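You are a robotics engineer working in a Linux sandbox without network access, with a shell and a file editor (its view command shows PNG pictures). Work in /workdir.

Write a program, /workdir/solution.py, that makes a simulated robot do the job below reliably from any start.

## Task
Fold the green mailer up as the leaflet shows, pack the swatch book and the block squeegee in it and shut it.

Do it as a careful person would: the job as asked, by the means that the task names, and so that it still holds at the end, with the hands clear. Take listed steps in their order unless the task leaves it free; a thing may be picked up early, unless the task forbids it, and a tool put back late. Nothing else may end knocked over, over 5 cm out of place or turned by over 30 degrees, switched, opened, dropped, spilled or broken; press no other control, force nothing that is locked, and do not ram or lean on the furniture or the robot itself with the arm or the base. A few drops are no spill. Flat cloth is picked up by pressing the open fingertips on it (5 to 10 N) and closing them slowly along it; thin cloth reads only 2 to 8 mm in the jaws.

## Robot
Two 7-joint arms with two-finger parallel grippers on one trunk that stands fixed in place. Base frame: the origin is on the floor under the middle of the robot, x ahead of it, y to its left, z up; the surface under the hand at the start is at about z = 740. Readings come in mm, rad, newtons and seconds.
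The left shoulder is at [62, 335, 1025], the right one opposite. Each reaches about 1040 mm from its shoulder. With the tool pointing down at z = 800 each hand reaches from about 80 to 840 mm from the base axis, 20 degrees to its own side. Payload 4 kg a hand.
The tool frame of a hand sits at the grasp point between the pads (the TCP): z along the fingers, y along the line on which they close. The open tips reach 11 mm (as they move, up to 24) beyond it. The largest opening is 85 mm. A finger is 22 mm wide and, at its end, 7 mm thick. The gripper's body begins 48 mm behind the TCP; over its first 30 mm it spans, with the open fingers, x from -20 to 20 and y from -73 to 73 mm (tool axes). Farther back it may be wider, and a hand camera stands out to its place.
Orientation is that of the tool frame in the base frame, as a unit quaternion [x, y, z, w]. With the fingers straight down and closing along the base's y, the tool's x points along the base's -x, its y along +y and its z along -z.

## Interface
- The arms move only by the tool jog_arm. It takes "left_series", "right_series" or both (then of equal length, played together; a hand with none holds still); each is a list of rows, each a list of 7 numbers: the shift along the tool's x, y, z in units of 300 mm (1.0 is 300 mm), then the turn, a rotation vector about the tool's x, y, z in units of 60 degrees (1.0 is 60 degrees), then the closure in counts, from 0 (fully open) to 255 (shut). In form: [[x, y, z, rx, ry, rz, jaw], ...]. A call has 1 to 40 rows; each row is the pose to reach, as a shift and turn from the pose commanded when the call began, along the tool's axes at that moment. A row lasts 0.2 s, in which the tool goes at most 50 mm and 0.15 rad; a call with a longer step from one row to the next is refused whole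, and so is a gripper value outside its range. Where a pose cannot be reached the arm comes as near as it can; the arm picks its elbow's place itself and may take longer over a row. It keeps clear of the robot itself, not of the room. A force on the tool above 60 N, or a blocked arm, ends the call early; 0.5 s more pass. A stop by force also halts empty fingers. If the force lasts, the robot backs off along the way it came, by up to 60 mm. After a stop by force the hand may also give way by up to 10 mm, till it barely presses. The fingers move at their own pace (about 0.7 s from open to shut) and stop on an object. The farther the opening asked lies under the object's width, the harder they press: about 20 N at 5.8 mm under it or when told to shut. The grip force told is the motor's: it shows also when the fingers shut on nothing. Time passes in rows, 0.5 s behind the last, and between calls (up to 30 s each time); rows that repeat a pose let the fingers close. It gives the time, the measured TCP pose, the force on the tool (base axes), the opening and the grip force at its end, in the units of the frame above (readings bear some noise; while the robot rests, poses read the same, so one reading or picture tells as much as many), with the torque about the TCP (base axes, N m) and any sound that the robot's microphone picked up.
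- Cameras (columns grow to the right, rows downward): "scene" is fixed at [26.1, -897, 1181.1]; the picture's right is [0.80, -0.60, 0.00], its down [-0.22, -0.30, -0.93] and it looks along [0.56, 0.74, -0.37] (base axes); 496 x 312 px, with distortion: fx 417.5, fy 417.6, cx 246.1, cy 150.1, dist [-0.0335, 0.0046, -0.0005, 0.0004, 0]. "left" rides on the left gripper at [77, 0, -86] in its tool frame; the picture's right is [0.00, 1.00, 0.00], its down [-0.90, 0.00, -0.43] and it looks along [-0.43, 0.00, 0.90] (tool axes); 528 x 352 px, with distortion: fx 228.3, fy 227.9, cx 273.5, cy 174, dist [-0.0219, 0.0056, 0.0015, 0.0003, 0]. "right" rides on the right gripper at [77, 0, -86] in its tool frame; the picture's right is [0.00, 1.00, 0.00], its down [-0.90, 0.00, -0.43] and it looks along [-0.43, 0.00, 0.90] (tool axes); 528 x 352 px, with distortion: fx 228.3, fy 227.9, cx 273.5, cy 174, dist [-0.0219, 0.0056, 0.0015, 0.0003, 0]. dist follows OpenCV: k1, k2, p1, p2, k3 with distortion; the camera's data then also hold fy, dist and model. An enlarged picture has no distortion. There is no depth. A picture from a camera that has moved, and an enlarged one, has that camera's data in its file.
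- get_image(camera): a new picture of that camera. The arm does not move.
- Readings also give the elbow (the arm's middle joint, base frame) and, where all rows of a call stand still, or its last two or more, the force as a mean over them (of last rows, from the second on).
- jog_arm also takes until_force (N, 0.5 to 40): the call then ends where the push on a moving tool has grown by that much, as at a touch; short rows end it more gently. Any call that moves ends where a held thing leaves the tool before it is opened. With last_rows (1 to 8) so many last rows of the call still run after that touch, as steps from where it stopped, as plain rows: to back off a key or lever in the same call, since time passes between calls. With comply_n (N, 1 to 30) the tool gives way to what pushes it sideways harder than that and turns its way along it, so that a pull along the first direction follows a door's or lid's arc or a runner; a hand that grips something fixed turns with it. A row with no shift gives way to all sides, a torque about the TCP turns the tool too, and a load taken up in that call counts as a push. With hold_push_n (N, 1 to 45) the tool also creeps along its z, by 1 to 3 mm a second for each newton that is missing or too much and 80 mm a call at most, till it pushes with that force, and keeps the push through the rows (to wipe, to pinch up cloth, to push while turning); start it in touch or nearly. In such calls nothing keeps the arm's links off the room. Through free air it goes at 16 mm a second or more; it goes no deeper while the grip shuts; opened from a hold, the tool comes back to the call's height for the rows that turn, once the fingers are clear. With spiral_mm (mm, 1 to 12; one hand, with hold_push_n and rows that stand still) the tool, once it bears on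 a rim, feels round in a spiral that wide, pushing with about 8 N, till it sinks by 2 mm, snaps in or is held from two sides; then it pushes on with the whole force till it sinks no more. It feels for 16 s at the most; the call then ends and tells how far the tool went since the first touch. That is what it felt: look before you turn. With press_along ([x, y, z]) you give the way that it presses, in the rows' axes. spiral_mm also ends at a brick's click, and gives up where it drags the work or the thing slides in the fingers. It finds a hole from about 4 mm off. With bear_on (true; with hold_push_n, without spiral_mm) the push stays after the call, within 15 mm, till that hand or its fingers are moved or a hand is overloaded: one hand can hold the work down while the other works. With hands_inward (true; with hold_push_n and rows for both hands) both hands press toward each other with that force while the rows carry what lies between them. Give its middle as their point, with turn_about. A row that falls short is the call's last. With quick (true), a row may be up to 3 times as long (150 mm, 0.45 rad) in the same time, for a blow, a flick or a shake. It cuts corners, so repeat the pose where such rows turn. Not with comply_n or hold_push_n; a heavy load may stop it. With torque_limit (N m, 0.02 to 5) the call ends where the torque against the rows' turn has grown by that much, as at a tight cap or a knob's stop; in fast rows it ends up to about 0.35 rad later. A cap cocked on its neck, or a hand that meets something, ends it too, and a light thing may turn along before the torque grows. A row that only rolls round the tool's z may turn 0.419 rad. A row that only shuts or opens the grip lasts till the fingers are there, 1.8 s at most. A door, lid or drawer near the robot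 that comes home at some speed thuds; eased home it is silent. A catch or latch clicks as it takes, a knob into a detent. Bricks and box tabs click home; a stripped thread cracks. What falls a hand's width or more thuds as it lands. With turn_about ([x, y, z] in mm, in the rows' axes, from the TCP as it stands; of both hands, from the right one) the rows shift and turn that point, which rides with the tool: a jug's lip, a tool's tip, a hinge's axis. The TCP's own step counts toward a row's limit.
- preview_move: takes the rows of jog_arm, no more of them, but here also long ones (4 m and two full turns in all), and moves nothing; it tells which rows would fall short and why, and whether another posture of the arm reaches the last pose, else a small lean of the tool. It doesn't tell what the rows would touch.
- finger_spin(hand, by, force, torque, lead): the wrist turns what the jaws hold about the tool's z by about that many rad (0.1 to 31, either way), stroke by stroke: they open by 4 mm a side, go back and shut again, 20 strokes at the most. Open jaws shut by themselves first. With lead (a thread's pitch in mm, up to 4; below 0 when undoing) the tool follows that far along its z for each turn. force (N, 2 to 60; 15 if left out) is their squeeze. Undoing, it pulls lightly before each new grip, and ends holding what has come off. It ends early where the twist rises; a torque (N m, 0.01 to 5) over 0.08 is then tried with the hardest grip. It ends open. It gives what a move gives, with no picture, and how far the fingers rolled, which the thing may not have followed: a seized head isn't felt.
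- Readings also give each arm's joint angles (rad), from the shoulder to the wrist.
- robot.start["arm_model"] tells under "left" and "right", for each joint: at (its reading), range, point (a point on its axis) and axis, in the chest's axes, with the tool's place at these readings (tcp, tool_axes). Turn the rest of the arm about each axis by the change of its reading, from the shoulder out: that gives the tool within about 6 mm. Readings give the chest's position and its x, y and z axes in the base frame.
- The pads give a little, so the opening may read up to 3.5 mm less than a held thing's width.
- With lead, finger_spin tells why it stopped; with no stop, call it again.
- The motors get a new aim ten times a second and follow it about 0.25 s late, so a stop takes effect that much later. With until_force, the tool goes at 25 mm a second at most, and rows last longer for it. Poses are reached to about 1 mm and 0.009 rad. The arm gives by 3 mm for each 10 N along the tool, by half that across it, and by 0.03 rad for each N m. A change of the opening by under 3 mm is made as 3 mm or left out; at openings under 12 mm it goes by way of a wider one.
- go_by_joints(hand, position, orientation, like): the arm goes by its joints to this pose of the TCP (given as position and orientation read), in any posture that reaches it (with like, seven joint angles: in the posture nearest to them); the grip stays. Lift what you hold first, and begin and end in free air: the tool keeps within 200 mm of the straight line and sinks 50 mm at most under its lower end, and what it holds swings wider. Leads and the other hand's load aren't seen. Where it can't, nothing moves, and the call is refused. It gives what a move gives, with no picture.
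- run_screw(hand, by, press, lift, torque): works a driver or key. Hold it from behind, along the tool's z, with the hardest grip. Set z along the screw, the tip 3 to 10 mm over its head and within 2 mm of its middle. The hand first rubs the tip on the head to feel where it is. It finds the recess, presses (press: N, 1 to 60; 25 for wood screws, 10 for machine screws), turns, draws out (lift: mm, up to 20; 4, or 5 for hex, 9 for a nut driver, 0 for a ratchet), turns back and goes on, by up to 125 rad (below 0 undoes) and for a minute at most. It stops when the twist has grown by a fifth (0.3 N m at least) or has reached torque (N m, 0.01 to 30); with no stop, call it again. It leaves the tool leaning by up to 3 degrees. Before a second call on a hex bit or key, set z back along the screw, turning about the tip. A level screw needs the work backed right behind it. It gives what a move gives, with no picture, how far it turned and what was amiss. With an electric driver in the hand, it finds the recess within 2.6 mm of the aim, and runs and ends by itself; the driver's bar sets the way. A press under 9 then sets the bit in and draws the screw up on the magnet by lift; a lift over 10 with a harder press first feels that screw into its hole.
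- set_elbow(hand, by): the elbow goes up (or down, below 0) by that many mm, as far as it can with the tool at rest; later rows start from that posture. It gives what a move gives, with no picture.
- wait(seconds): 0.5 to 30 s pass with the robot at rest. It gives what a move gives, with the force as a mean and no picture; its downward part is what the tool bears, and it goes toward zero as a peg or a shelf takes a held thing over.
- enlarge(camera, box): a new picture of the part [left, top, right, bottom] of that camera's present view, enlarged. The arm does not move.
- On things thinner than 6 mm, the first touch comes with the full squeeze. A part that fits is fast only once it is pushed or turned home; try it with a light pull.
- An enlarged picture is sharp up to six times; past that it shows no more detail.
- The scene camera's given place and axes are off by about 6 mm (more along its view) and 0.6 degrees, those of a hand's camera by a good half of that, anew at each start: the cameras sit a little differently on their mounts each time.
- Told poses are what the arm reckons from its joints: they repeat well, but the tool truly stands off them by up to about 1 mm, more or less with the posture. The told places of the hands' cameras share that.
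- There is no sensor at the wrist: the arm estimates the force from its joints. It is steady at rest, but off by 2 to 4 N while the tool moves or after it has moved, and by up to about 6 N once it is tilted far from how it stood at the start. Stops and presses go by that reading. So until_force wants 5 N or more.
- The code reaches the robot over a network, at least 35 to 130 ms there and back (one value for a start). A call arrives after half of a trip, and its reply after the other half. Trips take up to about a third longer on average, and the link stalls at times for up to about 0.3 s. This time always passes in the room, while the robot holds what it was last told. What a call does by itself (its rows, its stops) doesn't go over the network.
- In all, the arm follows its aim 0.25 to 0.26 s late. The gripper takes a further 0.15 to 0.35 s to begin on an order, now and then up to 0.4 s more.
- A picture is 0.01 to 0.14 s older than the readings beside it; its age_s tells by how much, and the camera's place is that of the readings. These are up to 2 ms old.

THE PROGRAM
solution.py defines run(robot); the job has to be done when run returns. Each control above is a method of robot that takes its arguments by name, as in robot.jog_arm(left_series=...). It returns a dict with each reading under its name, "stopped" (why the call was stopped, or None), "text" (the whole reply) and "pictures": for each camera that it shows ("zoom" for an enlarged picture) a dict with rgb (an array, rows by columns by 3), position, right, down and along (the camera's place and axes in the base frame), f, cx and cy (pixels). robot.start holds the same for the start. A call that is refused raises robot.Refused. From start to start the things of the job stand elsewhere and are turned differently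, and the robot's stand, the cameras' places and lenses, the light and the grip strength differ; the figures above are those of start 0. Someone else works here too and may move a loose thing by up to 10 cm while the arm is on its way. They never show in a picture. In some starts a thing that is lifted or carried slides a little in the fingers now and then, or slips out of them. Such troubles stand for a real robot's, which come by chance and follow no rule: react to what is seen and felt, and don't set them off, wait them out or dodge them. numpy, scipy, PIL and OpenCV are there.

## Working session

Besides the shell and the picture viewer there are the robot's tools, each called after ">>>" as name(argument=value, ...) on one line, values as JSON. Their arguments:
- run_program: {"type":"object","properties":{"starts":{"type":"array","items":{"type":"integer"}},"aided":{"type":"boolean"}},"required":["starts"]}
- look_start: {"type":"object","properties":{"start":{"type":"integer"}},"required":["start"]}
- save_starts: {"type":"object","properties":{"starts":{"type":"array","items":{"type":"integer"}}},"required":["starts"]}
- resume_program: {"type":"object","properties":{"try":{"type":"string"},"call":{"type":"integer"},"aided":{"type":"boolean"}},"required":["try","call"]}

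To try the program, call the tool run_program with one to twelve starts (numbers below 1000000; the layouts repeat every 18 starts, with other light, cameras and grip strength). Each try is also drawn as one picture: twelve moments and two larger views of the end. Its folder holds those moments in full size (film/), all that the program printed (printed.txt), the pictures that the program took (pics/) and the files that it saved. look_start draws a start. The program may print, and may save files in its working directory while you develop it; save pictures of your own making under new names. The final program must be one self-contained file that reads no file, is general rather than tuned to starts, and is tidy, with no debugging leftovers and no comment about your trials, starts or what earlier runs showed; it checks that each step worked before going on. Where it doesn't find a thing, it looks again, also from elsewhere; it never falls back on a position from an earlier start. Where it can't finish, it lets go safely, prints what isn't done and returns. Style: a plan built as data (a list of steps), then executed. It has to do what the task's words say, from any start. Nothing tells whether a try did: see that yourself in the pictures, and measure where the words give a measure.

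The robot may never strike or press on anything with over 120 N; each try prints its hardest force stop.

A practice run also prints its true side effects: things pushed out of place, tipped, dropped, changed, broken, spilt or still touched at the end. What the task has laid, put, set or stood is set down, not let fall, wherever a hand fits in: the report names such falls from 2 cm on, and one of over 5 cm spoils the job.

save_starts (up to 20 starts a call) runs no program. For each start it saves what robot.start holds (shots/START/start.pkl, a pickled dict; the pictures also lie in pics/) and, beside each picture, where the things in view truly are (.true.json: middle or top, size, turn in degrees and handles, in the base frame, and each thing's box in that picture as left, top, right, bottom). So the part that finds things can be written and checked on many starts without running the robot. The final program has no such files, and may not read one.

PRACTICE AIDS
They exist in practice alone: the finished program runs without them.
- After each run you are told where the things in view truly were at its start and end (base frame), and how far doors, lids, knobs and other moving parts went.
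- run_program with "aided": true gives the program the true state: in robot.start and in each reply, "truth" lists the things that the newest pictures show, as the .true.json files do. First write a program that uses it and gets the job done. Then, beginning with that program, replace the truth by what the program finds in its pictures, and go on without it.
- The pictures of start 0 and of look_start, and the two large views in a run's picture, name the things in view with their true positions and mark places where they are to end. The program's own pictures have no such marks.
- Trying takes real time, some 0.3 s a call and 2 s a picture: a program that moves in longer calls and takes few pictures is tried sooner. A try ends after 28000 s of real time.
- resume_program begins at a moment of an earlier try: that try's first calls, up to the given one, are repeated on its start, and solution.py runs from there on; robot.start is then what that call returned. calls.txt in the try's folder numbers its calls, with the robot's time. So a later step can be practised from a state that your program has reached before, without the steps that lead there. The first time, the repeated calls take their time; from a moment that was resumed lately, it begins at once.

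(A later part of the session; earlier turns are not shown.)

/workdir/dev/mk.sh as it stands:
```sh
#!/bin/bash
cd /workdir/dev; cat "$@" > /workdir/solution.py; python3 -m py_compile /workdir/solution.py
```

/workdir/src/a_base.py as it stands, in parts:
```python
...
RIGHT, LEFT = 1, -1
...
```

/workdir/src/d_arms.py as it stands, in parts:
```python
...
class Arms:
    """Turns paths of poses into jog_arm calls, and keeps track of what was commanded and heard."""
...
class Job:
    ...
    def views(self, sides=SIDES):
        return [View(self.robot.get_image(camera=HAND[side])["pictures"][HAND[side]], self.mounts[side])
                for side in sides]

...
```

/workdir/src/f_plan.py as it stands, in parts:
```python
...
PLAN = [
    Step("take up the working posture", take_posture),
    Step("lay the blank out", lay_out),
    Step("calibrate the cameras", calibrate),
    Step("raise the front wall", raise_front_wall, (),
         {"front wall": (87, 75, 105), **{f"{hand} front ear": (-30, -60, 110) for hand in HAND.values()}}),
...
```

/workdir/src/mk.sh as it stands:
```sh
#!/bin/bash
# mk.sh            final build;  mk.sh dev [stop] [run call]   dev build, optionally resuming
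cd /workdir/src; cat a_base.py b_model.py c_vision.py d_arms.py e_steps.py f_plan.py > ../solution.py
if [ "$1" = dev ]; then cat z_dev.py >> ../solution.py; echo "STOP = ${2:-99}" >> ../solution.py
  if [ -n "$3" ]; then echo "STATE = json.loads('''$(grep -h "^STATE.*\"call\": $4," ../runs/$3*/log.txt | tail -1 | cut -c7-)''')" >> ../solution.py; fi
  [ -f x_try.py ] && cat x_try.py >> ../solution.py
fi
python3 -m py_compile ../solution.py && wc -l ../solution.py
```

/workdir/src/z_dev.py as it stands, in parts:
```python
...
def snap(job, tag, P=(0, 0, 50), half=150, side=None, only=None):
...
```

```bash
cd /workdir/runs; ls 053_start7 053_start7/pics | head -40; grep -E "^(3[5-9]|4[0-9]|50) " 053_start7/log.txt | cut -c1-260; sed -n 44,50p 053_start7/calls.txt | cut -c1-300
```

```text
053_start7:
calls.txt
film
film.png
log.txt
pics
printed.txt
solution.py
steps.txt

053_start7/pics:
000_left.json
000_left.png
000_right.json
000_right.png
000_scene.json
000_scene.png
005_right.json
005_right.png
006_left.json
006_left.png
008_right.json
008_right.png
009_left.json
009_left.png
012_left.json
012_left.png
025_right.json
025_right.png
038_right.json
038_right.png
039_left.json
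039_left.png
041_right.json
041_right.png
042_left.json
042_left.png
052_right.json
052_right.png
053_left.json
35 slide_blank t=72.3 l [608.2 185.2 788.4] F[-3.2 -2.8  0.2] w0.0 q[-0.15, 1.06, -0.86, 1.35, 0.83, 1.11, 2.58] | r [410.2 -96.  788.7] F[ 0.2 -0.1  0.7] w0.0 q[0.21, 0.73, -0.56, 1.91, 0.61, 0.68, 1.03]
36 slide_blank t=73.6 l [609.2 185.6 766.2] F[-2.2  1.  13. ] w0.0 q[-0.14, 1.09, -0.83, 1.36, 0.86, 1.06, 2.56] | r [410.8 -95.6 766.4] F[-3.2 -4.3 17.9] w0.0 q[0.24, 0.77, -0.52, 1.92, 0.65, 0.62, 1.0]
37 slide_blank t=81.0 l [336.6 145.5 766.2] F[ 5.8  4.  17.9] w0.0 q[0.29, 0.64, -0.41, 2.23, 0.72, 0.39, 0.87] | r [ 522.2 -139.9  766.4] F[-6.  -4.  17.5] w0.0 q[-0.09, 1.0, -0.85, 1.63, 0.89, 0.95, 2.3]
38 slide_blank t=82.0 l [330.5 144.7 788.9] F[-1.6  0.6 -1.7] w0.0 q[0.22, 0.59, -0.51, 2.22, 0.65, 0.48, 0.93] | r [ 524.  -139.4  789.1] F[ 0.4 -0.4 -1. ] w0.0 q[-0.1, 0.96, -0.88, 1.62, 0.86, 0.99, 2.33]
39 slide_blank t=85.5 l [423.9 260.1 950.7] F[-2.5  0.4 -0.4] w85.3 q[-0.29, 0.32, -0.61, 1.87, 0.21, 1.02, 1.16] | r [ 424.2 -260.7  952.2] F[ 0.  -1.4 -0.2] w85.3 q[-0.33, 0.33, -0.66, 1.87, 0.24, 1.02, 1.14]
40 views_from t=87.0 l [ 422.9  328.8 1081. ] F[-2.9 -0.5 -1.3] w85.3 q[-0.5, 0.16, -0.58, 1.6, 0.09, 1.41, 1.47] | r [ 423.7 -329.4 1082.5] F[-1.2 -0.8  0.1] w85.3 q[-0.54, 0.17, -0.64, 1.59, 0.11, 1.42, 1.45]
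43 views_from t=88.8 l [ 423.6  203.8 1079.8] F[-0.9  2.2 -0.7] w85.3 q[-0.58, 0.2, -0.68, 1.67, -0.32, 1.29, 1.56] | r [ 424.3 -204.6 1080.2] F[ 1.9 -1.   1.2] w85.3 q[-0.63, 0.21, -0.75, 1.66, -0.3, 1.29, 1.54]
46 slide_blank t=97.6 l [487.1 200.7 788.8] F[-3.  -2.6 -0.5] w0.0 q[-0.15, 0.8, -0.68, 1.83, 0.7, 0.78, 2.48] | r [ 313.  -137.1  789.4] F[ 0.6  0.3 -0.3] w0.0 q[0.35, 0.56, -0.41, 2.25, 0.54, 0.43, 0.99]
47 slide_blank t=99.0 l [487.7 201.4 765.9] F[-3.8 -0.3 16.1] w0.0 q[-0.13, 0.84, -0.64, 1.84, 0.74, 0.72, 2.45] | r [ 312.8 -137.3  766.3] F[-2.4 -3.5 22.2] w0.0 q[0.41, 0.61, -0.32, 2.27, 0.6, 0.34, 0.94]
48 slide_blank t=101.8 l [433.5 192.  766.7] F[-0.6 -0.8  3. ] w0.0 q[-0.02, 0.74, -0.54, 2.02, 0.72, 0.56, 2.08] | r [ 351.2 -178.2  766.9] F[-1.  -0.9  1.5] w0.0 q[0.14, 0.65, -0.46, 2.23, 0.7, 0.42, 1.29]
49 jaws t=103.7 l [433.7 191.7 766.6] F[-0.9 -1.3  2.8] w0.0 q[-0.02, 0.74, -0.54, 2.02, 0.72, 0.56, 2.08] | r [ 351.2 -178.3  767.1] F[-0.5 -1.8  1.7] w20.2 q[0.13, 0.65, -0.46, 2.23, 0.7, 0.42, 1.29]
50 let_go t=106.3 l [433.8 191.6 766.6] F[-0.7 -1.3  3.4] w0.0 q[-0.02, 0.74, -0.54, 2.02, 0.72, 0.56, 2.08] | r [ 352.  -238.9  946.7] F[-0.1 -0.1  0.9] w20.2 q[-0.47, 0.22, -0.89, 2.05, 0.21, 0.96, 1.93]
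44 88.8 s get_image
45 88.9 s get_image
46 97.6 s jog_arm
47 99.0 s jog_arm
48 101.8 s jog_arm
49 103.7 s jog_arm
50 106.3 s jog_arm
```

```bash
cd /workdir/runs; grep -E "^(31[0-9]|32[0-9]|33[0-9]) " 053_start8/log.txt | cut -c1-230; grep -n "item" 053_start8/log.txt | tail -8
```

```text
312 shut_lid t=593.3 l [535.6   9.9 972.8] F[-1.7  1.1 -0.3] w85.1 q[0.2, 0.86, -0.94, 1.08, 0.66, 1.49, 0.55] | r [ 476.1 -108.6  828.6] F[ 2.5 -0.8  2.7] w60.5 q[-0.92, 1.8, -1.22, 1.78, 0.07, 0.67, 1.93]
313 shut_lid t=594.7 l [534.9   9.7 973.1] F[-1.7  0.8 -0.3] w85.1 q[0.2, 0.85, -0.94, 1.09, 0.66, 1.48, 0.55] | r [ 476.8 -108.8  815.1] F[ 3.4 -0.6 20.6] w60.5 q[-0.92, 1.83, -1.21, 1.75, 0.08, 0.69, 1.95]
314 shut_lid t=596.3 l [535.5   9.8 903. ] F[ 0.5 -0.1  1. ] w85.1 q[0.19, 0.91, -0.9, 1.21, 0.69, 1.32, 0.5] | r [ 476.8 -108.7  815.1] F[ 3.5 -0.5 20.5] w60.5 q[-0.92, 1.83, -1.21, 1.75, 0.08, 0.69, 1.95]
315 shut_lid t=601.7 l [472.    7.7 910. ] F[-0.3  1.7  0.7] w50.4 q[0.19, 1.07, -0.97, 0.98, 0.48, 1.67, 0.6] | r [ 476.7 -108.6  815.1] F[ 3.7 -0.3 20.7] w60.5 q[-0.92, 1.83, -1.21, 1.75, 0.08, 0.69, 1.95]
316 shut_lid t=607.6 l [434.    7.2 838. ] F[0.5 0.  2.8] w42.1 q[0.51, 0.68, -0.62, 1.95, 1.24, 0.79, -0.43] | r [ 476.7 -108.7  815. ] F[ 3.  -0.8 20.4] w60.0 q[-0.92, 1.83, -1.21, 1.75, 0.08, 0.68, 1.95]
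317 shut_lid t=610.5 l [446.8   7.4 820.5] F[0.8 1.9 9.6] w68.8 q[0.2, 0.91, -0.88, 1.6, 0.81, 1.03, 0.21] | r [ 476.7 -108.7  815. ] F[ 3.2 -0.4 20.4] w60.0 q[-0.92, 1.83, -1.21, 1.75, 0.08, 0.68, 1.95]
318 shut_lid t=611.8 l [443.3   7.5 836.8] F[-1.4  0.2 -0.1] w66.0 q[0.2, 0.88, -0.9, 1.58, 0.77, 1.07, 0.23] | r [ 476.8 -108.7  815.2] F[ 2.  -0.2  5.6] w60.5 q[-0.92, 1.84, -1.21, 1.75, 0.08, 0.68, 1.95]
319 shut_lid t=613.0 l [443.7   7.3 867.9] F[-1.1  0.  -0.7] w66.0 q[0.18, 0.84, -0.93, 1.55, 0.73, 1.13, 0.26] | r [ 476.8 -108.8  815.2] F[ 2.5 -0.2  5.6] w60.5 q[-0.92, 1.83, -1.21, 1.75, 0.08, 0.68, 1.95]
320 shut_lid t=614.4 l [435.6   7.9 884.6] F[-0.7  0.5  0.3] w0.0 q[0.18, 0.8, -0.95, 1.56, 0.7, 1.14, 0.26] | r [ 476.6 -108.6  815.2] F[2.  0.1 5.3] w60.5 q[-0.92, 1.83, -1.21, 1.75, 0.08, 0.68, 1.95]
321 shut_lid t=617.2 l [435.7   7.4 830.5] F[-4.4  5.  18.1] w0.0 q[0.2, 0.88, -0.9, 1.62, 0.78, 1.03, 0.2] | r [ 476.6 -108.7  815.3] F[ 2.3 -0.2  4.4] w60.5 q[-0.92, 1.83, -1.21, 1.75, 0.08, 0.68, 1.95]
322 shut_lid t=619.2 l [435.6   7.6 924.6] F[-0.6  0.5 -1. ] w0.0 q[0.16, 0.76, -1.0, 1.5, 0.66, 1.24, 0.3] | r [ 476.8 -108.7  815.2] F[ 2.3 -0.2  5. ] w60.5 q[-0.92, 1.83, -1.21, 1.75, 0.08, 0.68, 1.95]
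323 shut_lid t=621.2 l [435.6   7.8 924.2] F[-0.7  0.4 -0.8] w0.0 q[0.16, 0.76, -1.0, 1.5, 0.66, 1.24, 0.3] | r [ 478.1 -179.1  862.2] F[2.6 1.2 3.4] w60.5 q[-1.04, 1.72, -1.25, 1.74, 0.05, 0.85, 1.89]
324 views_from t=624.1 l [474.8 244.5 946.5] F[-3.5  2.6  0.6] w85.1 q[-1.11, 1.26, -1.51, 1.8, 0.38, 0.96, 1.27] | r [ 474.6 -246.   951.5] F[ 3.1 -0.8  1.8] w85.1 q[-1.09, 1.09, -1.29, 1.79, 0.05, 0.92, 1.58]
327 shut_lid t=627.6 l [430.9   7.  948. ] F[-2.4  0.7  0.3] w85.1 q[0.15, 0.74, -1.03, 1.47, 0.65, 1.3, 0.29] | r [ 476.6 -109.8  828.1] F[ 3.9 -1.2  3. ] w60.5 q[-0.91, 1.79, -1.23, 1.76, 0.08, 0.68, 1.91]
328 shut_lid t=629.0 l [430.7   7.  948.4] F[-2.6  0.7  0.1] w85.1 q[0.15, 0.74, -1.04, 1.47, 0.65, 1.3, 0.29] | r [ 476.5 -109.4  815.2] F[ 5.9  0.  17.8] w60.5 q[-0.91, 1.83, -1.22, 1.74, 0.1, 0.7, 1.93]
329 shut_lid t=630.6 l [430.6   6.6 877.7] F[-0.9  0.1 -0.2] w85.1 q[0.18, 0.82, -0.96, 1.58, 0.72, 1.13, 0.23] | r [ 476.5 -109.4  815.2] F[ 5.8 -0.1 17.9] w60.5 q[-0.91, 1.83, -1.22, 1.74, 0.1, 0.7, 1.93]
330 shut_lid t=635.7 l [432.8   7.1 838.4] F[-2.1  1.3  1. ] w43.7 q[0.48, 0.69, -0.67, 1.94, 1.25, 0.83, -0.44] | r [ 476.6 -109.4  815.2] F[ 5.  -0.3 17.9] w60.0 q[-0.91, 1.83, -1.22, 1.74, 0.1, 0.7, 1.93]
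331 shut_lid t=638.1 l [444.1   7.4 818. ] F[-1.1  2.5  5.9] w67.2 q[0.19, 0.92, -0.91, 1.61, 0.83, 1.04, 0.18] | r [ 476.6 -109.4  815.2] F[ 4.9 -0.3 17.9] w60.0 q[-0.91, 1.83, -1.22, 1.74, 0.1, 0.7, 1.93]
332 shut_lid t=639.7 l [442.8   7.7 868.4] F[-1.5  0.1  0.5] w66.5 q[0.16, 0.86, -0.98, 1.56, 0.77, 1.15, 0.23] | r [ 476.6 -109.4  815.2] F[ 4.9 -0.3 17.9] w60.0 q[-0.91, 1.83, -1.22, 1.74, 0.1, 0.7, 1.93]
333 shut_lid t=641.1 l [434.7   7.2 884.1] F[-1.6  0.2  0.7] w0.0 q[0.16, 0.83, -1.0, 1.56, 0.74, 1.17, 0.23] | r [ 476.6 -109.4  815.2] F[ 4.8 -0.3 18. ] w60.0 q[-0.91, 1.83, -1.22, 1.74, 0.1, 0.7, 1.93]
334 shut_lid t=643.9 l [434.9   7.2 823.8] F[-0.8  1.8  4.2] w0.0 q[0.2, 0.9, -0.92, 1.62, 0.82, 1.03, 0.17] | r [ 476.6 -109.4  815.2] F[ 4.9 -0.3 17.9] w60.0 q[-0.91, 1.83, -1.22, 1.74, 0.1, 0.7, 1.93]
335 shut_lid t=645.9 l [434.8   7.2 924.4] F[-2.7  0.   0.6] w0.0 q[0.15, 0.78, -1.02, 1.5, 0.69, 1.25, 0.27] | r [ 476.6 -109.4  815.2] F[ 5.  -0.3 17.9] w60.0 q[-0.91, 1.83, -1.22, 1.74, 0.1, 0.7, 1.93]
336 shut_lid t=647.9 l [434.9   6.8 924. ] F[-2.7  0.2  1.2] w0.0 q[0.15, 0.78, -1.02, 1.5, 0.69, 1.25, 0.27] | r [ 479.1 -179.5  856.1] F[ 4.3 -0.7  3.4] w60.5 q[-1.03, 1.72, -1.25, 1.72, 0.07, 0.86, 1.87]
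337 views_from t=650.9 l [474.4 244.2 946.5] F[-3.7  3.1  0.3] w85.1 q[-1.11, 1.26, -1.5, 1.8, 0.37, 0.95, 1.27] | r [ 475.3 -245.   946.5] F[ 1.  -1.4  1.3] w85.1 q[-1.08, 1.08, -1.28, 1.79, 0.07, 0.92, 1.56]
48:item block squeegee [ 573.9 -380.4 -181.1] true [569.0, -383.0, 748.0] 180.0 tilt 0
192:item swatch book [386.8 383.6   0. ] true [385.0, 383.0, 749.0] 0.0 tilt 0
203:item swatch book [470.3   2.8 -89.4] true [470.0, 0.0, 752.0] 91.0 tilt 0
207:item block squeegee [ 569.9 -384.4 -180. ] true [569.0, -383.0, 748.0] 180.0 tilt 0
216:item block squeegee None true [529.0, -330.0, 748.0] 94.0 tilt 0
220:item block squeegee [ 529.  -330.2   94.4] true [529.0, -330.0, 748.0] 94.0 tilt 0
222:item block squeegee [ 528.1 -330.7   94.4] true [529.0, -330.0, 748.0] 94.0 tilt 0
233:item block squeegee [470.1   1.4  91.1] true [470.0, 1.0, 769.0] 91.0 tilt 0
```

```bash
cd /workdir/src
cat > x_try.py <<'E'
_one = Arms.one
_shut = shut_lid
def shut_lid2(job):
    def one(self, side, *poses, **how):
        if side == LEFT and how.get('pause'):
            for p in poses:
                _one(self, side, p, **how)
                snap(job, 'st', (0, -10, 90), 130, LEFT, 'l tf fw bw rlw llw')
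            return
        r = _one(self, side, *poses, **how)
        snap(job, 'mv', (0, -10, 90), 130, side, 'l tf fw bw rlw llw')
        return r
    Arms.one = one
    _shut(job)
    Arms.one = _one
PLAN[15] = PLAN[15]._replace(action=shut_lid2)
ATTEMPTS = 1
E
./mk.sh dev 15 053_start8 311; cat ../runs/053_start8/printed.txt; cat ../runs/053_start7/printed.txt
```

```text
1314 ../solution.py
pack the block squeegee: the block squeegee is not in the mailer
shut the lid: the lid stands at 51 degrees
DONE
lay the blank out: stopped in row 11 (right hand): the force on the tool passed its limit at 60 N (the readings are from after the stop); the commanded pose is now the measured one
DONE
```

>>> resume_program(try="053_start8", call=311, aided=true)

```text
start 8: the program ran to its end; ended at 638 s after 61 calls; force stops 0; side effects: none; picture: runs/054_start8/film.png
truly, at the start (base frame, mm): green mailer middle [342.0, -21.0, 741.0], turned -90.0 degrees; swatch book middle [384.0, 346.0, 749.0], turned 43.0 degrees; green mailer inside top [346.0, -21.0, 743.0], turned -90.0 degrees; block squeegee middle [552.0, -261.0, 748.0], turned 166.0 degrees; green mailer left lid wing middle [515.0, 83.0, 741.0], turned to 0.0 degrees (shut 90.0, open 0.0); green mailer left back ear middle [427.0, 94.0, 741.0], turned to 0.0 degrees (shut 90.0, open 0.0); green mailer right lid wing middle [515.0, -125.0, 741.0], turned to 0.0 degrees (shut 90.0, open 0.0); green mailer right back ear middle [427.0, -136.0, 741.0], turned to 0.0 degrees (shut 90.0, open 0.0); green mailer left inner wall middle [341.0, 170.0, 741.0], turned to 0.0 degrees (shut 90.0, open 0.0); green mailer right inner wall middle [342.0, -212.0, 741.0], turned to 0.0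 degrees (shut 90.0, open 0.0); green mailer left wall top middle [341.0, 137.0, 741.0], turned to 0.0 degrees (shut 90.0, open 0.0); green mailer right wall top middle [342.0, -179.0, 741.0], turned to 0.0 degrees (shut 90.0, open 0.0); green mailer right outer wall middle [342.0, -145.0, 741.0], turned to -0.0 degrees (shut 90.0, open 0.0); green mailer left outer wall middle [341.0, 103.0, 741.0], turned to -0.0 degrees (shut 90.0, open 0.0); green mailer lid middle [514.0, -21.0, 741.0], turned to -0.0 degrees (shut 90.0, open 0.0); green mailer back wall middle [429.0, -21.0, 741.0], turned to -0.0 degrees (shut 90.0, open 0.0)
truly, at the end (base frame, mm): green mailer right wall top middle [475.0, -93.0, 802.0], turned to 92.7 degrees (shut 90.0, open 0.0); green mailer left wall top middle [472.0, 88.0, 802.0], turned to 92.2 degrees (shut 90.0, open 0.0); green mailer right outer wall middle [476.0, -96.0, 772.0], turned to 89.6 degrees (shut 90.0, open 0.0); green mailer left outer wall middle [472.0, 91.0, 772.0], turned to 89.6 degrees (shut 90.0, open 0.0); green mailer right lid wing middle [476.0, -85.0, 778.0], turned to 89.1 degrees (shut 90.0, open 0.0); green mailer right inner wall middle [475.0, -89.0, 772.0], turned to 86.7 degrees (shut 90.0, open 0.0); green mailer left lid wing middle [473.0, 79.0, 778.0], turned to 91.5 degrees (shut 90.0, open 0.0); green mailer left inner wall middle [472.0, 84.0, 772.0], turned to 87.1 degrees (shut 90.0, open 0.0); green mailer lid middle [474.0, -2.0, 800.0], turned to 91.4 degrees (shut 90.0, open 0.0); green mailer front wall middle [417.0, -4.0, 772.0], turned to 89.4 degrees (shut 90.0, open 0.0); green mailer back wall middle [529.0, -1.0, 772.0], turned to 91.0 degrees (shut 90.0, open 0.0); leaflet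 middle [823.0, 108.0, 873.0], turned -91.0 degrees
truly, parts that move: green mailer left lid wing turns from 90 (shut) to 0 (open) degrees: 0 at the start, -0.6 to 172 on the way, 91.5 at the end; green mailer left back ear turns from 90 (shut) to 0 (open) degrees: 0 at the start, -78.2 to 172 on the way, 89.5 at the end; green mailer right lid wing turns from 90 (shut) to 0 (open) degrees: 0 at the start, -0.3 to 172 on the way, 89.1 at the end; green mailer right back ear turns from 90 (shut) to 0 (open) degrees: 0 at the start, -78.2 to 172 on the way, 89.5 at the end; green mailer left inner wall turns from 90 (shut) to 0 (open) degrees: 0 at the start, 0 to 107.2 on the way, 87.1 at the end; green mailer right inner wall turns from 90 (shut) to 0 (open) degrees: 0 at the start, 0 to 108.8 on the way, 86.7 at the end; green mailer left wall top turns from 90 (shut) to 0 (open) degrees: 0 at the start, -0.4 to 99 on the way, 92.2 at the end; green mailer right wall top turns from 90 (shut) to 0 (open) degrees: 0 at the start, 0 to 99.1 on the way, 92.7 at the end
w=91 fw=89 llw=92 l=1 rlw=86 tf=66 [474.0, -2.0] -89.0 
325 st F[-1.3 -0.3  0.4] e[ 0.4  0.5 -0.3] w85.1 bw=91 fw=89 llw=92 l=9 rlw=86 tf=66 [474.0, -2.0] -89.0 
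327 st F[-1.9  0.4  1.5] e[ 0.3  0.5 -0.4] w85.1 bw=91 fw=89 llw=92 l=17 rlw=86 tf=66 [474.0, -2.0] -89.0 
329 st F[-1.6 -0.1  1.7] e[0.7 0.  0.2] w85.1 bw=91 fw=89 llw=92 l=25 rlw=86 tf=66 [474.0, -2.0] -89.0 
331 st F[-0.4 -1.3  0.4] e[ 0.5 -0.3 -0.3] w85.1 bw=91 fw=89 llw=92 l=26 rlw=86 tf=65 [474.0, -2.0] -89.0 
333 st F[-0.9 -0.2  0.8] e[ 0.4  0.2 -0.5] w50.4 bw=91 fw=89 llw=92 l=27 rlw=86 tf=65 [474.0, -2.0] -89.0 
335 st F[-0.3 -0.2  0.6] e[ 0.4  0.3 -0.4] w50.4 bw=91 fw=89 llw=92 l=27 rlw=86 tf=65 [474.0, -2.0] -89.0 
337 st F[-1.5  0.1  1.5] e[ 0.6  0.  -0.2] w50.4 bw=91 fw=89 llw=92 l=28 rlw=86 tf=65 [474.0, -2.0] -89.0 
339 st F[-1.1 -0.9  2.3] e[ 0.7 -0.1  0.4] w48.1 bw=91 fw=89 llw=92 l=31 rlw=86 tf=70 [474.0, -2.0] -89.0 
341 st F[-0.3 -0.8  1.1] e[ 0.7 -0.2  0.4] w45.3 bw=91 fw=89 llw=92 l=32 rlw=87 tf=79 [473.0, -2.0] -89.0 
343 st F[ 0.5 -1.   1.9] e[ 0.8 -0.1  0.4] w42.3 bw=91 fw=89 llw=92 l=34 rlw=87 tf=89 [473.0, -2.0] -89.0 
345 st F[ 0.3 -1.1  1. ] e[ 0.6 -0.5  0.2] w39.6 bw=91 fw=89 llw=92 l=38 rlw=88 tf=98 [473.0, -2.0] -89.0 
347 st F[-1.5 -1.5  1.7] e[0.5 0.5 0.6] w37.5 bw=91 fw=90 llw=92 l=42 rlw=88 tf=107 [473.0, -2.0] -89.0 
349 st F[-0.9 -3.9  2.8] e[ 0.9 -2.   0.7] w38.0 bw=91 fw=90 llw=92 l=51 rlw=88 tf=110 [474.0, -2.0] -89.0 
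351 st F[-0.5 -3.6  1.9] e[ 1.1 -1.2  0.2] w42.3 bw=91 fw=90 llw=92 l=57 rlw=89 tf=109 [474.0, -2.0] -89.0 
353 st F[ 0.3 -2.5  3.1] e[ 1.1 -1.   1. ] w45.3 bw=91 fw=90 llw=92 l=62 rlw=89 tf=109 [474.0, -2.0] -89.0 
355 st F[-0.4 -5.   3.8] e[ 0.9 -1.   1.6] w44.9 bw=91 fw=90 llw=92 l=66 rlw=89 tf=109 [474.0, -2.0] -89.0 
357 st F[ 1.5 -0.9  2.2] e[0.9 0.5 0.4] w43.2 bw=91 fw=90 llw=92 l=68 rlw=89 tf=108 [474.0, -2.0] -89.0 
359 mv F[-0.8 -0.9  6. ] e[0.6 0.6 1.5] w67.6 bw=91 fw=89 llw=92 l=91 rlw=89 tf=88 [474.0, -2.0] -89.0 
361 mv F[-1.3 -1.4 -0.2] e[0.9 0.2 0.2] w66.0 bw=91 fw=89 llw=92 l=91 rlw=89 tf=88 [474.0, -2.0] -89.0 
363 mv F[ 0.2 -0.7  0.2] e[ 0.6  0.1 -0. ] w0.0 bw=91 fw=89 llw=92 l=91 rlw=89 tf=88 [474.0, -2.0] -89.0 
365 mv F[-1.4 -1.3  4.4] e[0.7 0.3 1.9] w0.0 bw=91 fw=89 llw=92 l=92 rlw=89 tf=88 [474.0, -2.0] -89.0 
367 mv F[-1.4 -1.5 -0.5] e[ 0.8  0.4 -0.2] w0.0 bw=91 fw=89 llw=92 l=91 rlw=89 tf=88 [474.0, -2.0] -89.0 
369 mv F[0.6 4.6 3.7] e[0.5 0.2 0.5] w60.5 bw=91 fw=89 llw=92 l=91 rlw=89 tf=88 [474.0, -2.0] -89.0 
DONE
```

```bash
cd /workdir/src; cat > x_try.py <<'E'
def peek(job):
    snap(job, 'now', (0, -10, 90), 130, LEFT, 'l tf fw bw rlw llw')
    job.views([RIGHT, LEFT])
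    snap(job, 'now', (0, -50, 70), 70, LEFT, 'l tf fw bw rlw llw')
PLAN[15] = PLAN[15]._replace(action=peek, folds=None)
ATTEMPTS = 1
E
./mk.sh dev 15 053_start8 311
```

```text
1303 ../solution.py
```

>>> resume_program(try="053_start8", call=316, aided=true)

```text
start 8: the program ran to its end; ended at 608 s after 5 calls; force stops 0; side effects: mailer lid is still touched; mailer flap is still touched; mailer right roll is still touched; picture: runs/055_start8/film.png
truly, at the start (base frame, mm): green mailer middle [342.0, -21.0, 741.0], turned -90.0 degrees; swatch book middle [384.0, 346.0, 749.0], turned 43.0 degrees; green mailer inside top [346.0, -21.0, 743.0], turned -90.0 degrees; block squeegee middle [552.0, -261.0, 748.0], turned 166.0 degrees; green mailer left lid wing middle [515.0, 83.0, 741.0], turned to 0.0 degrees (shut 90.0, open 0.0); green mailer left back ear middle [427.0, 94.0, 741.0], turned to 0.0 degrees (shut 90.0, open 0.0); green mailer right lid wing middle [515.0, -125.0, 741.0], turned to 0.0 degrees (shut 90.0, open 0.0); green mailer right back ear middle [427.0, -136.0, 741.0], turned to 0.0 degrees (shut 90.0, open 0.0); green mailer left inner wall middle [341.0, 170.0, 741.0], turned to 0.0 degrees (shut 90.0, open 0.0); green mailer right inner wall middle [342.0, -212.0, 741.0], turned to 0.0 degrees (shut 90.0, open 0.0); green mailer left wall top middle [341.0, 137.0, 741.0], turned to 0.0 degrees (shut 90.0, open 0.0); green mailer right wall top middle [342.0, -179.0, 741.0], turned to 0.0 degrees (shut 90.0, open 0.0); green mailer right outer wall middle [342.0, -145.0, 741.0], turned to -0.0 degrees (shut 90.0, open 0.0); green mailer left outer wall middle [341.0, 103.0, 741.0], turned to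 -0.0 degrees (shut 90.0, open 0.0); green mailer lid middle [514.0, -21.0, 741.0], turned to -0.0 degrees (shut 90.0, open 0.0); green mailer back wall middle [429.0, -21.0, 741.0], turned to -0.0 degrees (shut 90.0, open 0.0)
truly, at the end (base frame, mm): green mailer middle [474.0, -2.0, 741.0], turned -89.0 degrees; green mailer right wall top middle [476.0, -92.0, 802.0], turned to 94.1 degrees (shut 90.0, open 0.0); green mailer tuck flap middle [424.0, -3.0, 813.0], turned to 105.7 degrees (shut 90.0, open 0.0); green mailer right lid wing middle [471.0, -85.0, 800.0], turned to 88.6 degrees (shut 90.0, open 0.0); green mailer right outer wall middle [476.0, -95.0, 772.0], turned to 90.2 degrees (shut 90.0, open 0.0); green mailer right inner wall middle [475.0, -89.0, 772.0], turned to 86.3 degrees (shut 90.0, open 0.0); green mailer lid middle [477.0, -2.0, 821.0], turned to 68.9 degrees (shut 90.0, open 0.0); green mailer right front ear middle [444.0, -93.0, 771.0], turned to 89.9 degrees (shut 90.0, open 0.0); green mailer front wall middle [417.0, -4.0, 772.0], turned to 89.5 degrees (shut 90.0, open 0.0); green mailer left wall top middle [471.0, 88.0, 802.0], turned to 92.4 degrees (shut 90.0, open 0.0); green mailer left front ear middle [440.0, 87.0, 771.0], turned to 89.5 degrees (shut 90.0, open 0.0); green mailer left inner wall middle [472.0, 84.0, 772.0], turned to 86.9 degrees (shut 90.0, open 0.0); green mailer left outer wall middle [471.0, 91.0, 772.0], turned to 89.6 degrees (shut 90.0, open 0.0); green mailer back wall middle [529.0, -1.0, 772.0], turned to 91.2 degrees (shut 90.0, open 0.0); leaflet middle [823.0, 108.0, 873.0], turned -91.0 degrees
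truly, parts that move: green mailer left lid wing turns from 90 (shut) to 0 (open) degrees: 0 at the start, 0 to 91.6 on the way, 91.5 at the end; green mailer left back ear turns from 90 (shut) to 0 (open) degrees: 0 at the start, 0 to 89.5 on the way, 89.5 at the end; green mailer right lid wing turns from 90 (shut) to 0 (open) degrees: 0 at the start, 0 to 88.6 on the way, 88.6 at the end; green mailer right back ear turns from 90 (shut) to 0 (open) degrees: 0 at the start, 0 to 0 on the way, 0 at the end; green mailer left inner wall turns from 90 (shut) to 0 (open) degrees: 0 at the start, 0 to 86.9 on the way, 86.9 at the end; green mailer right inner wall turns from 90 (shut) to 0 (open) degrees: 0 at the start, 0 to 86.8 on the way, 86.3 at the end; green mailer left wall top turns from 90 (shut) to 0 (open) degrees: 0 at the start, 0 to 92.8 on the way, 92.4 at the end; green mailer right wall top turns from 90 (shut) to 0 (open) degrees: 0 at the start, 0 to 94.1 on the way, 94.1 at the end
313 now F[0.  0.5 2.8] e[0. 0. 0.] w42.1 fw=90 llw=92 l=69 rlw=89 tf=106 [474.0, -2.0] -89.0 
316 now F[0.  0.5 2.8] e[0. 0. 0.] w42.1 bw=91 fw=90 llw=92 l=69 rlw=89 tf=106 [474.0, -2.0] -89.0 
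DONE
```

>>> resume_program(try="053_start8", call=317, aided=true)

```text
start 8: the program ran to its end; ended at 611 s after 5 calls; force stops 0; side effects: mailer lid is still touched; mailer flap is still touched; mailer right roll is still touched; picture: runs/056_start8/film.png
truly, at the start (base frame, mm): green mailer middle [342.0, -21.0, 741.0], turned -90.0 degrees; swatch book middle [384.0, 346.0, 749.0], turned 43.0 degrees; green mailer inside top [346.0, -21.0, 743.0], turned -90.0 degrees; block squeegee middle [552.0, -261.0, 748.0], turned 166.0 degrees; green mailer left lid wing middle [515.0, 83.0, 741.0], turned to 0.0 degrees (shut 90.0, open 0.0); green mailer left back ear middle [427.0, 94.0, 741.0], turned to 0.0 degrees (shut 90.0, open 0.0); green mailer right lid wing middle [515.0, -125.0, 741.0], turned to 0.0 degrees (shut 90.0, open 0.0); green mailer right back ear middle [427.0, -136.0, 741.0], turned to 0.0 degrees (shut 90.0, open 0.0); green mailer left inner wall middle [341.0, 170.0, 741.0], turned to 0.0 degrees (shut 90.0, open 0.0); green mailer right inner wall middle [342.0, -212.0, 741.0], turned to 0.0 degrees (shut 90.0, open 0.0); green mailer left wall top middle [341.0, 137.0, 741.0], turned to 0.0 degrees (shut 90.0, open 0.0); green mailer right wall top middle [342.0, -179.0, 741.0], turned to 0.0 degrees (shut 90.0, open 0.0); green mailer right outer wall middle [342.0, -145.0, 741.0], turned to -0.0 degrees (shut 90.0, open 0.0); green mailer left outer wall middle [341.0, 103.0, 741.0], turned to -0.0 degrees (shut 90.0, open 0.0); green mailer lid middle [514.0, -21.0, 741.0], turned to -0.0 degrees (shut 90.0, open 0.0); green mailer back wall middle [429.0, -21.0, 741.0], turned to -0.0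 degrees (shut 90.0, open 0.0)
truly, at the end (base frame, mm): green mailer right wall top middle [476.0, -92.0, 802.0], turned to 94.1 degrees (shut 90.0, open 0.0); green mailer lid middle [474.0, -2.0, 806.0], turned to 85.4 degrees (shut 90.0, open 0.0); green mailer right lid wing middle [474.0, -85.0, 783.0], turned to 88.6 degrees (shut 90.0, open 0.0); green mailer right outer wall middle [476.0, -96.0, 772.0], turned to 90.2 degrees (shut 90.0, open 0.0); green mailer right inner wall middle [475.0, -89.0, 772.0], turned to 86.3 degrees (shut 90.0, open 0.0); green mailer tuck flap middle [403.0, -4.0, 787.0], turned to 56.4 degrees (shut 90.0, open 0.0); green mailer front wall middle [417.0, -4.0, 772.0], turned to 90.7 degrees (shut 90.0, open 0.0); green mailer left wall top middle [471.0, 88.0, 802.0], turned to 91.9 degrees (shut 90.0, open 0.0); green mailer back wall middle [529.0, -1.0, 772.0], turned to 91.3 degrees (shut 90.0, open 0.0); green mailer left outer wall middle [471.0, 91.0, 772.0], turned to 89.6 degrees (shut 90.0, open 0.0); leaflet middle [823.0, 108.0, 873.0], turned -91.0 degrees
truly, parts that move: green mailer left lid wing turns from 90 (shut) to 0 (open) degrees: 0 at the start, 0 to 91.5 on the way, 91.5 at the end; green mailer left back ear turns from 90 (shut) to 0 (open) degrees: 0 at the start, 0 to 0 on the way, 0 at the end; green mailer right lid wing turns from 90 (shut) to 0 (open) degrees: 0 at the start, 0 to 88.6 on the way, 88.6 at the end; green mailer right back ear turns from 90 (shut) to 0 (open) degrees: 0 at the start, 0 to 0 on the way, 0 at the end; green mailer left inner wall turns from 90 (shut) to 0 (open) degrees: 0 at the start, 0 to 87.4 on the way, 87.4 at the end; green mailer right inner wall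 turns from 90 (shut) to 0 (open) degrees: 0 at the start, 0 to 86.3 on the way, 86.3 at the end; green mailer left wall top turns from 90 (shut) to 0 (open) degrees: 0 at the start, 0 to 92.4 on the way, 91.9 at the end; green mailer right wall top turns from 90 (shut) to 0 (open) degrees: 0 at the start, 0 to 94.1 on the way, 94.1 at the end
313 now F[-1.9  0.8  9.6] e[0. 0. 0.] w68.8 bw=91 fw=91 llw=92 l=85 rlw=89 tf=56 [473.0, -2.0] -89.0 
316 now F[-1.9  0.8  9.6] e[0. 0. 0.] w68.8 bw=91 fw=91 llw=92 l=85 rlw=89 tf=56 [473.0, -2.0] -89.0 
DONE
```

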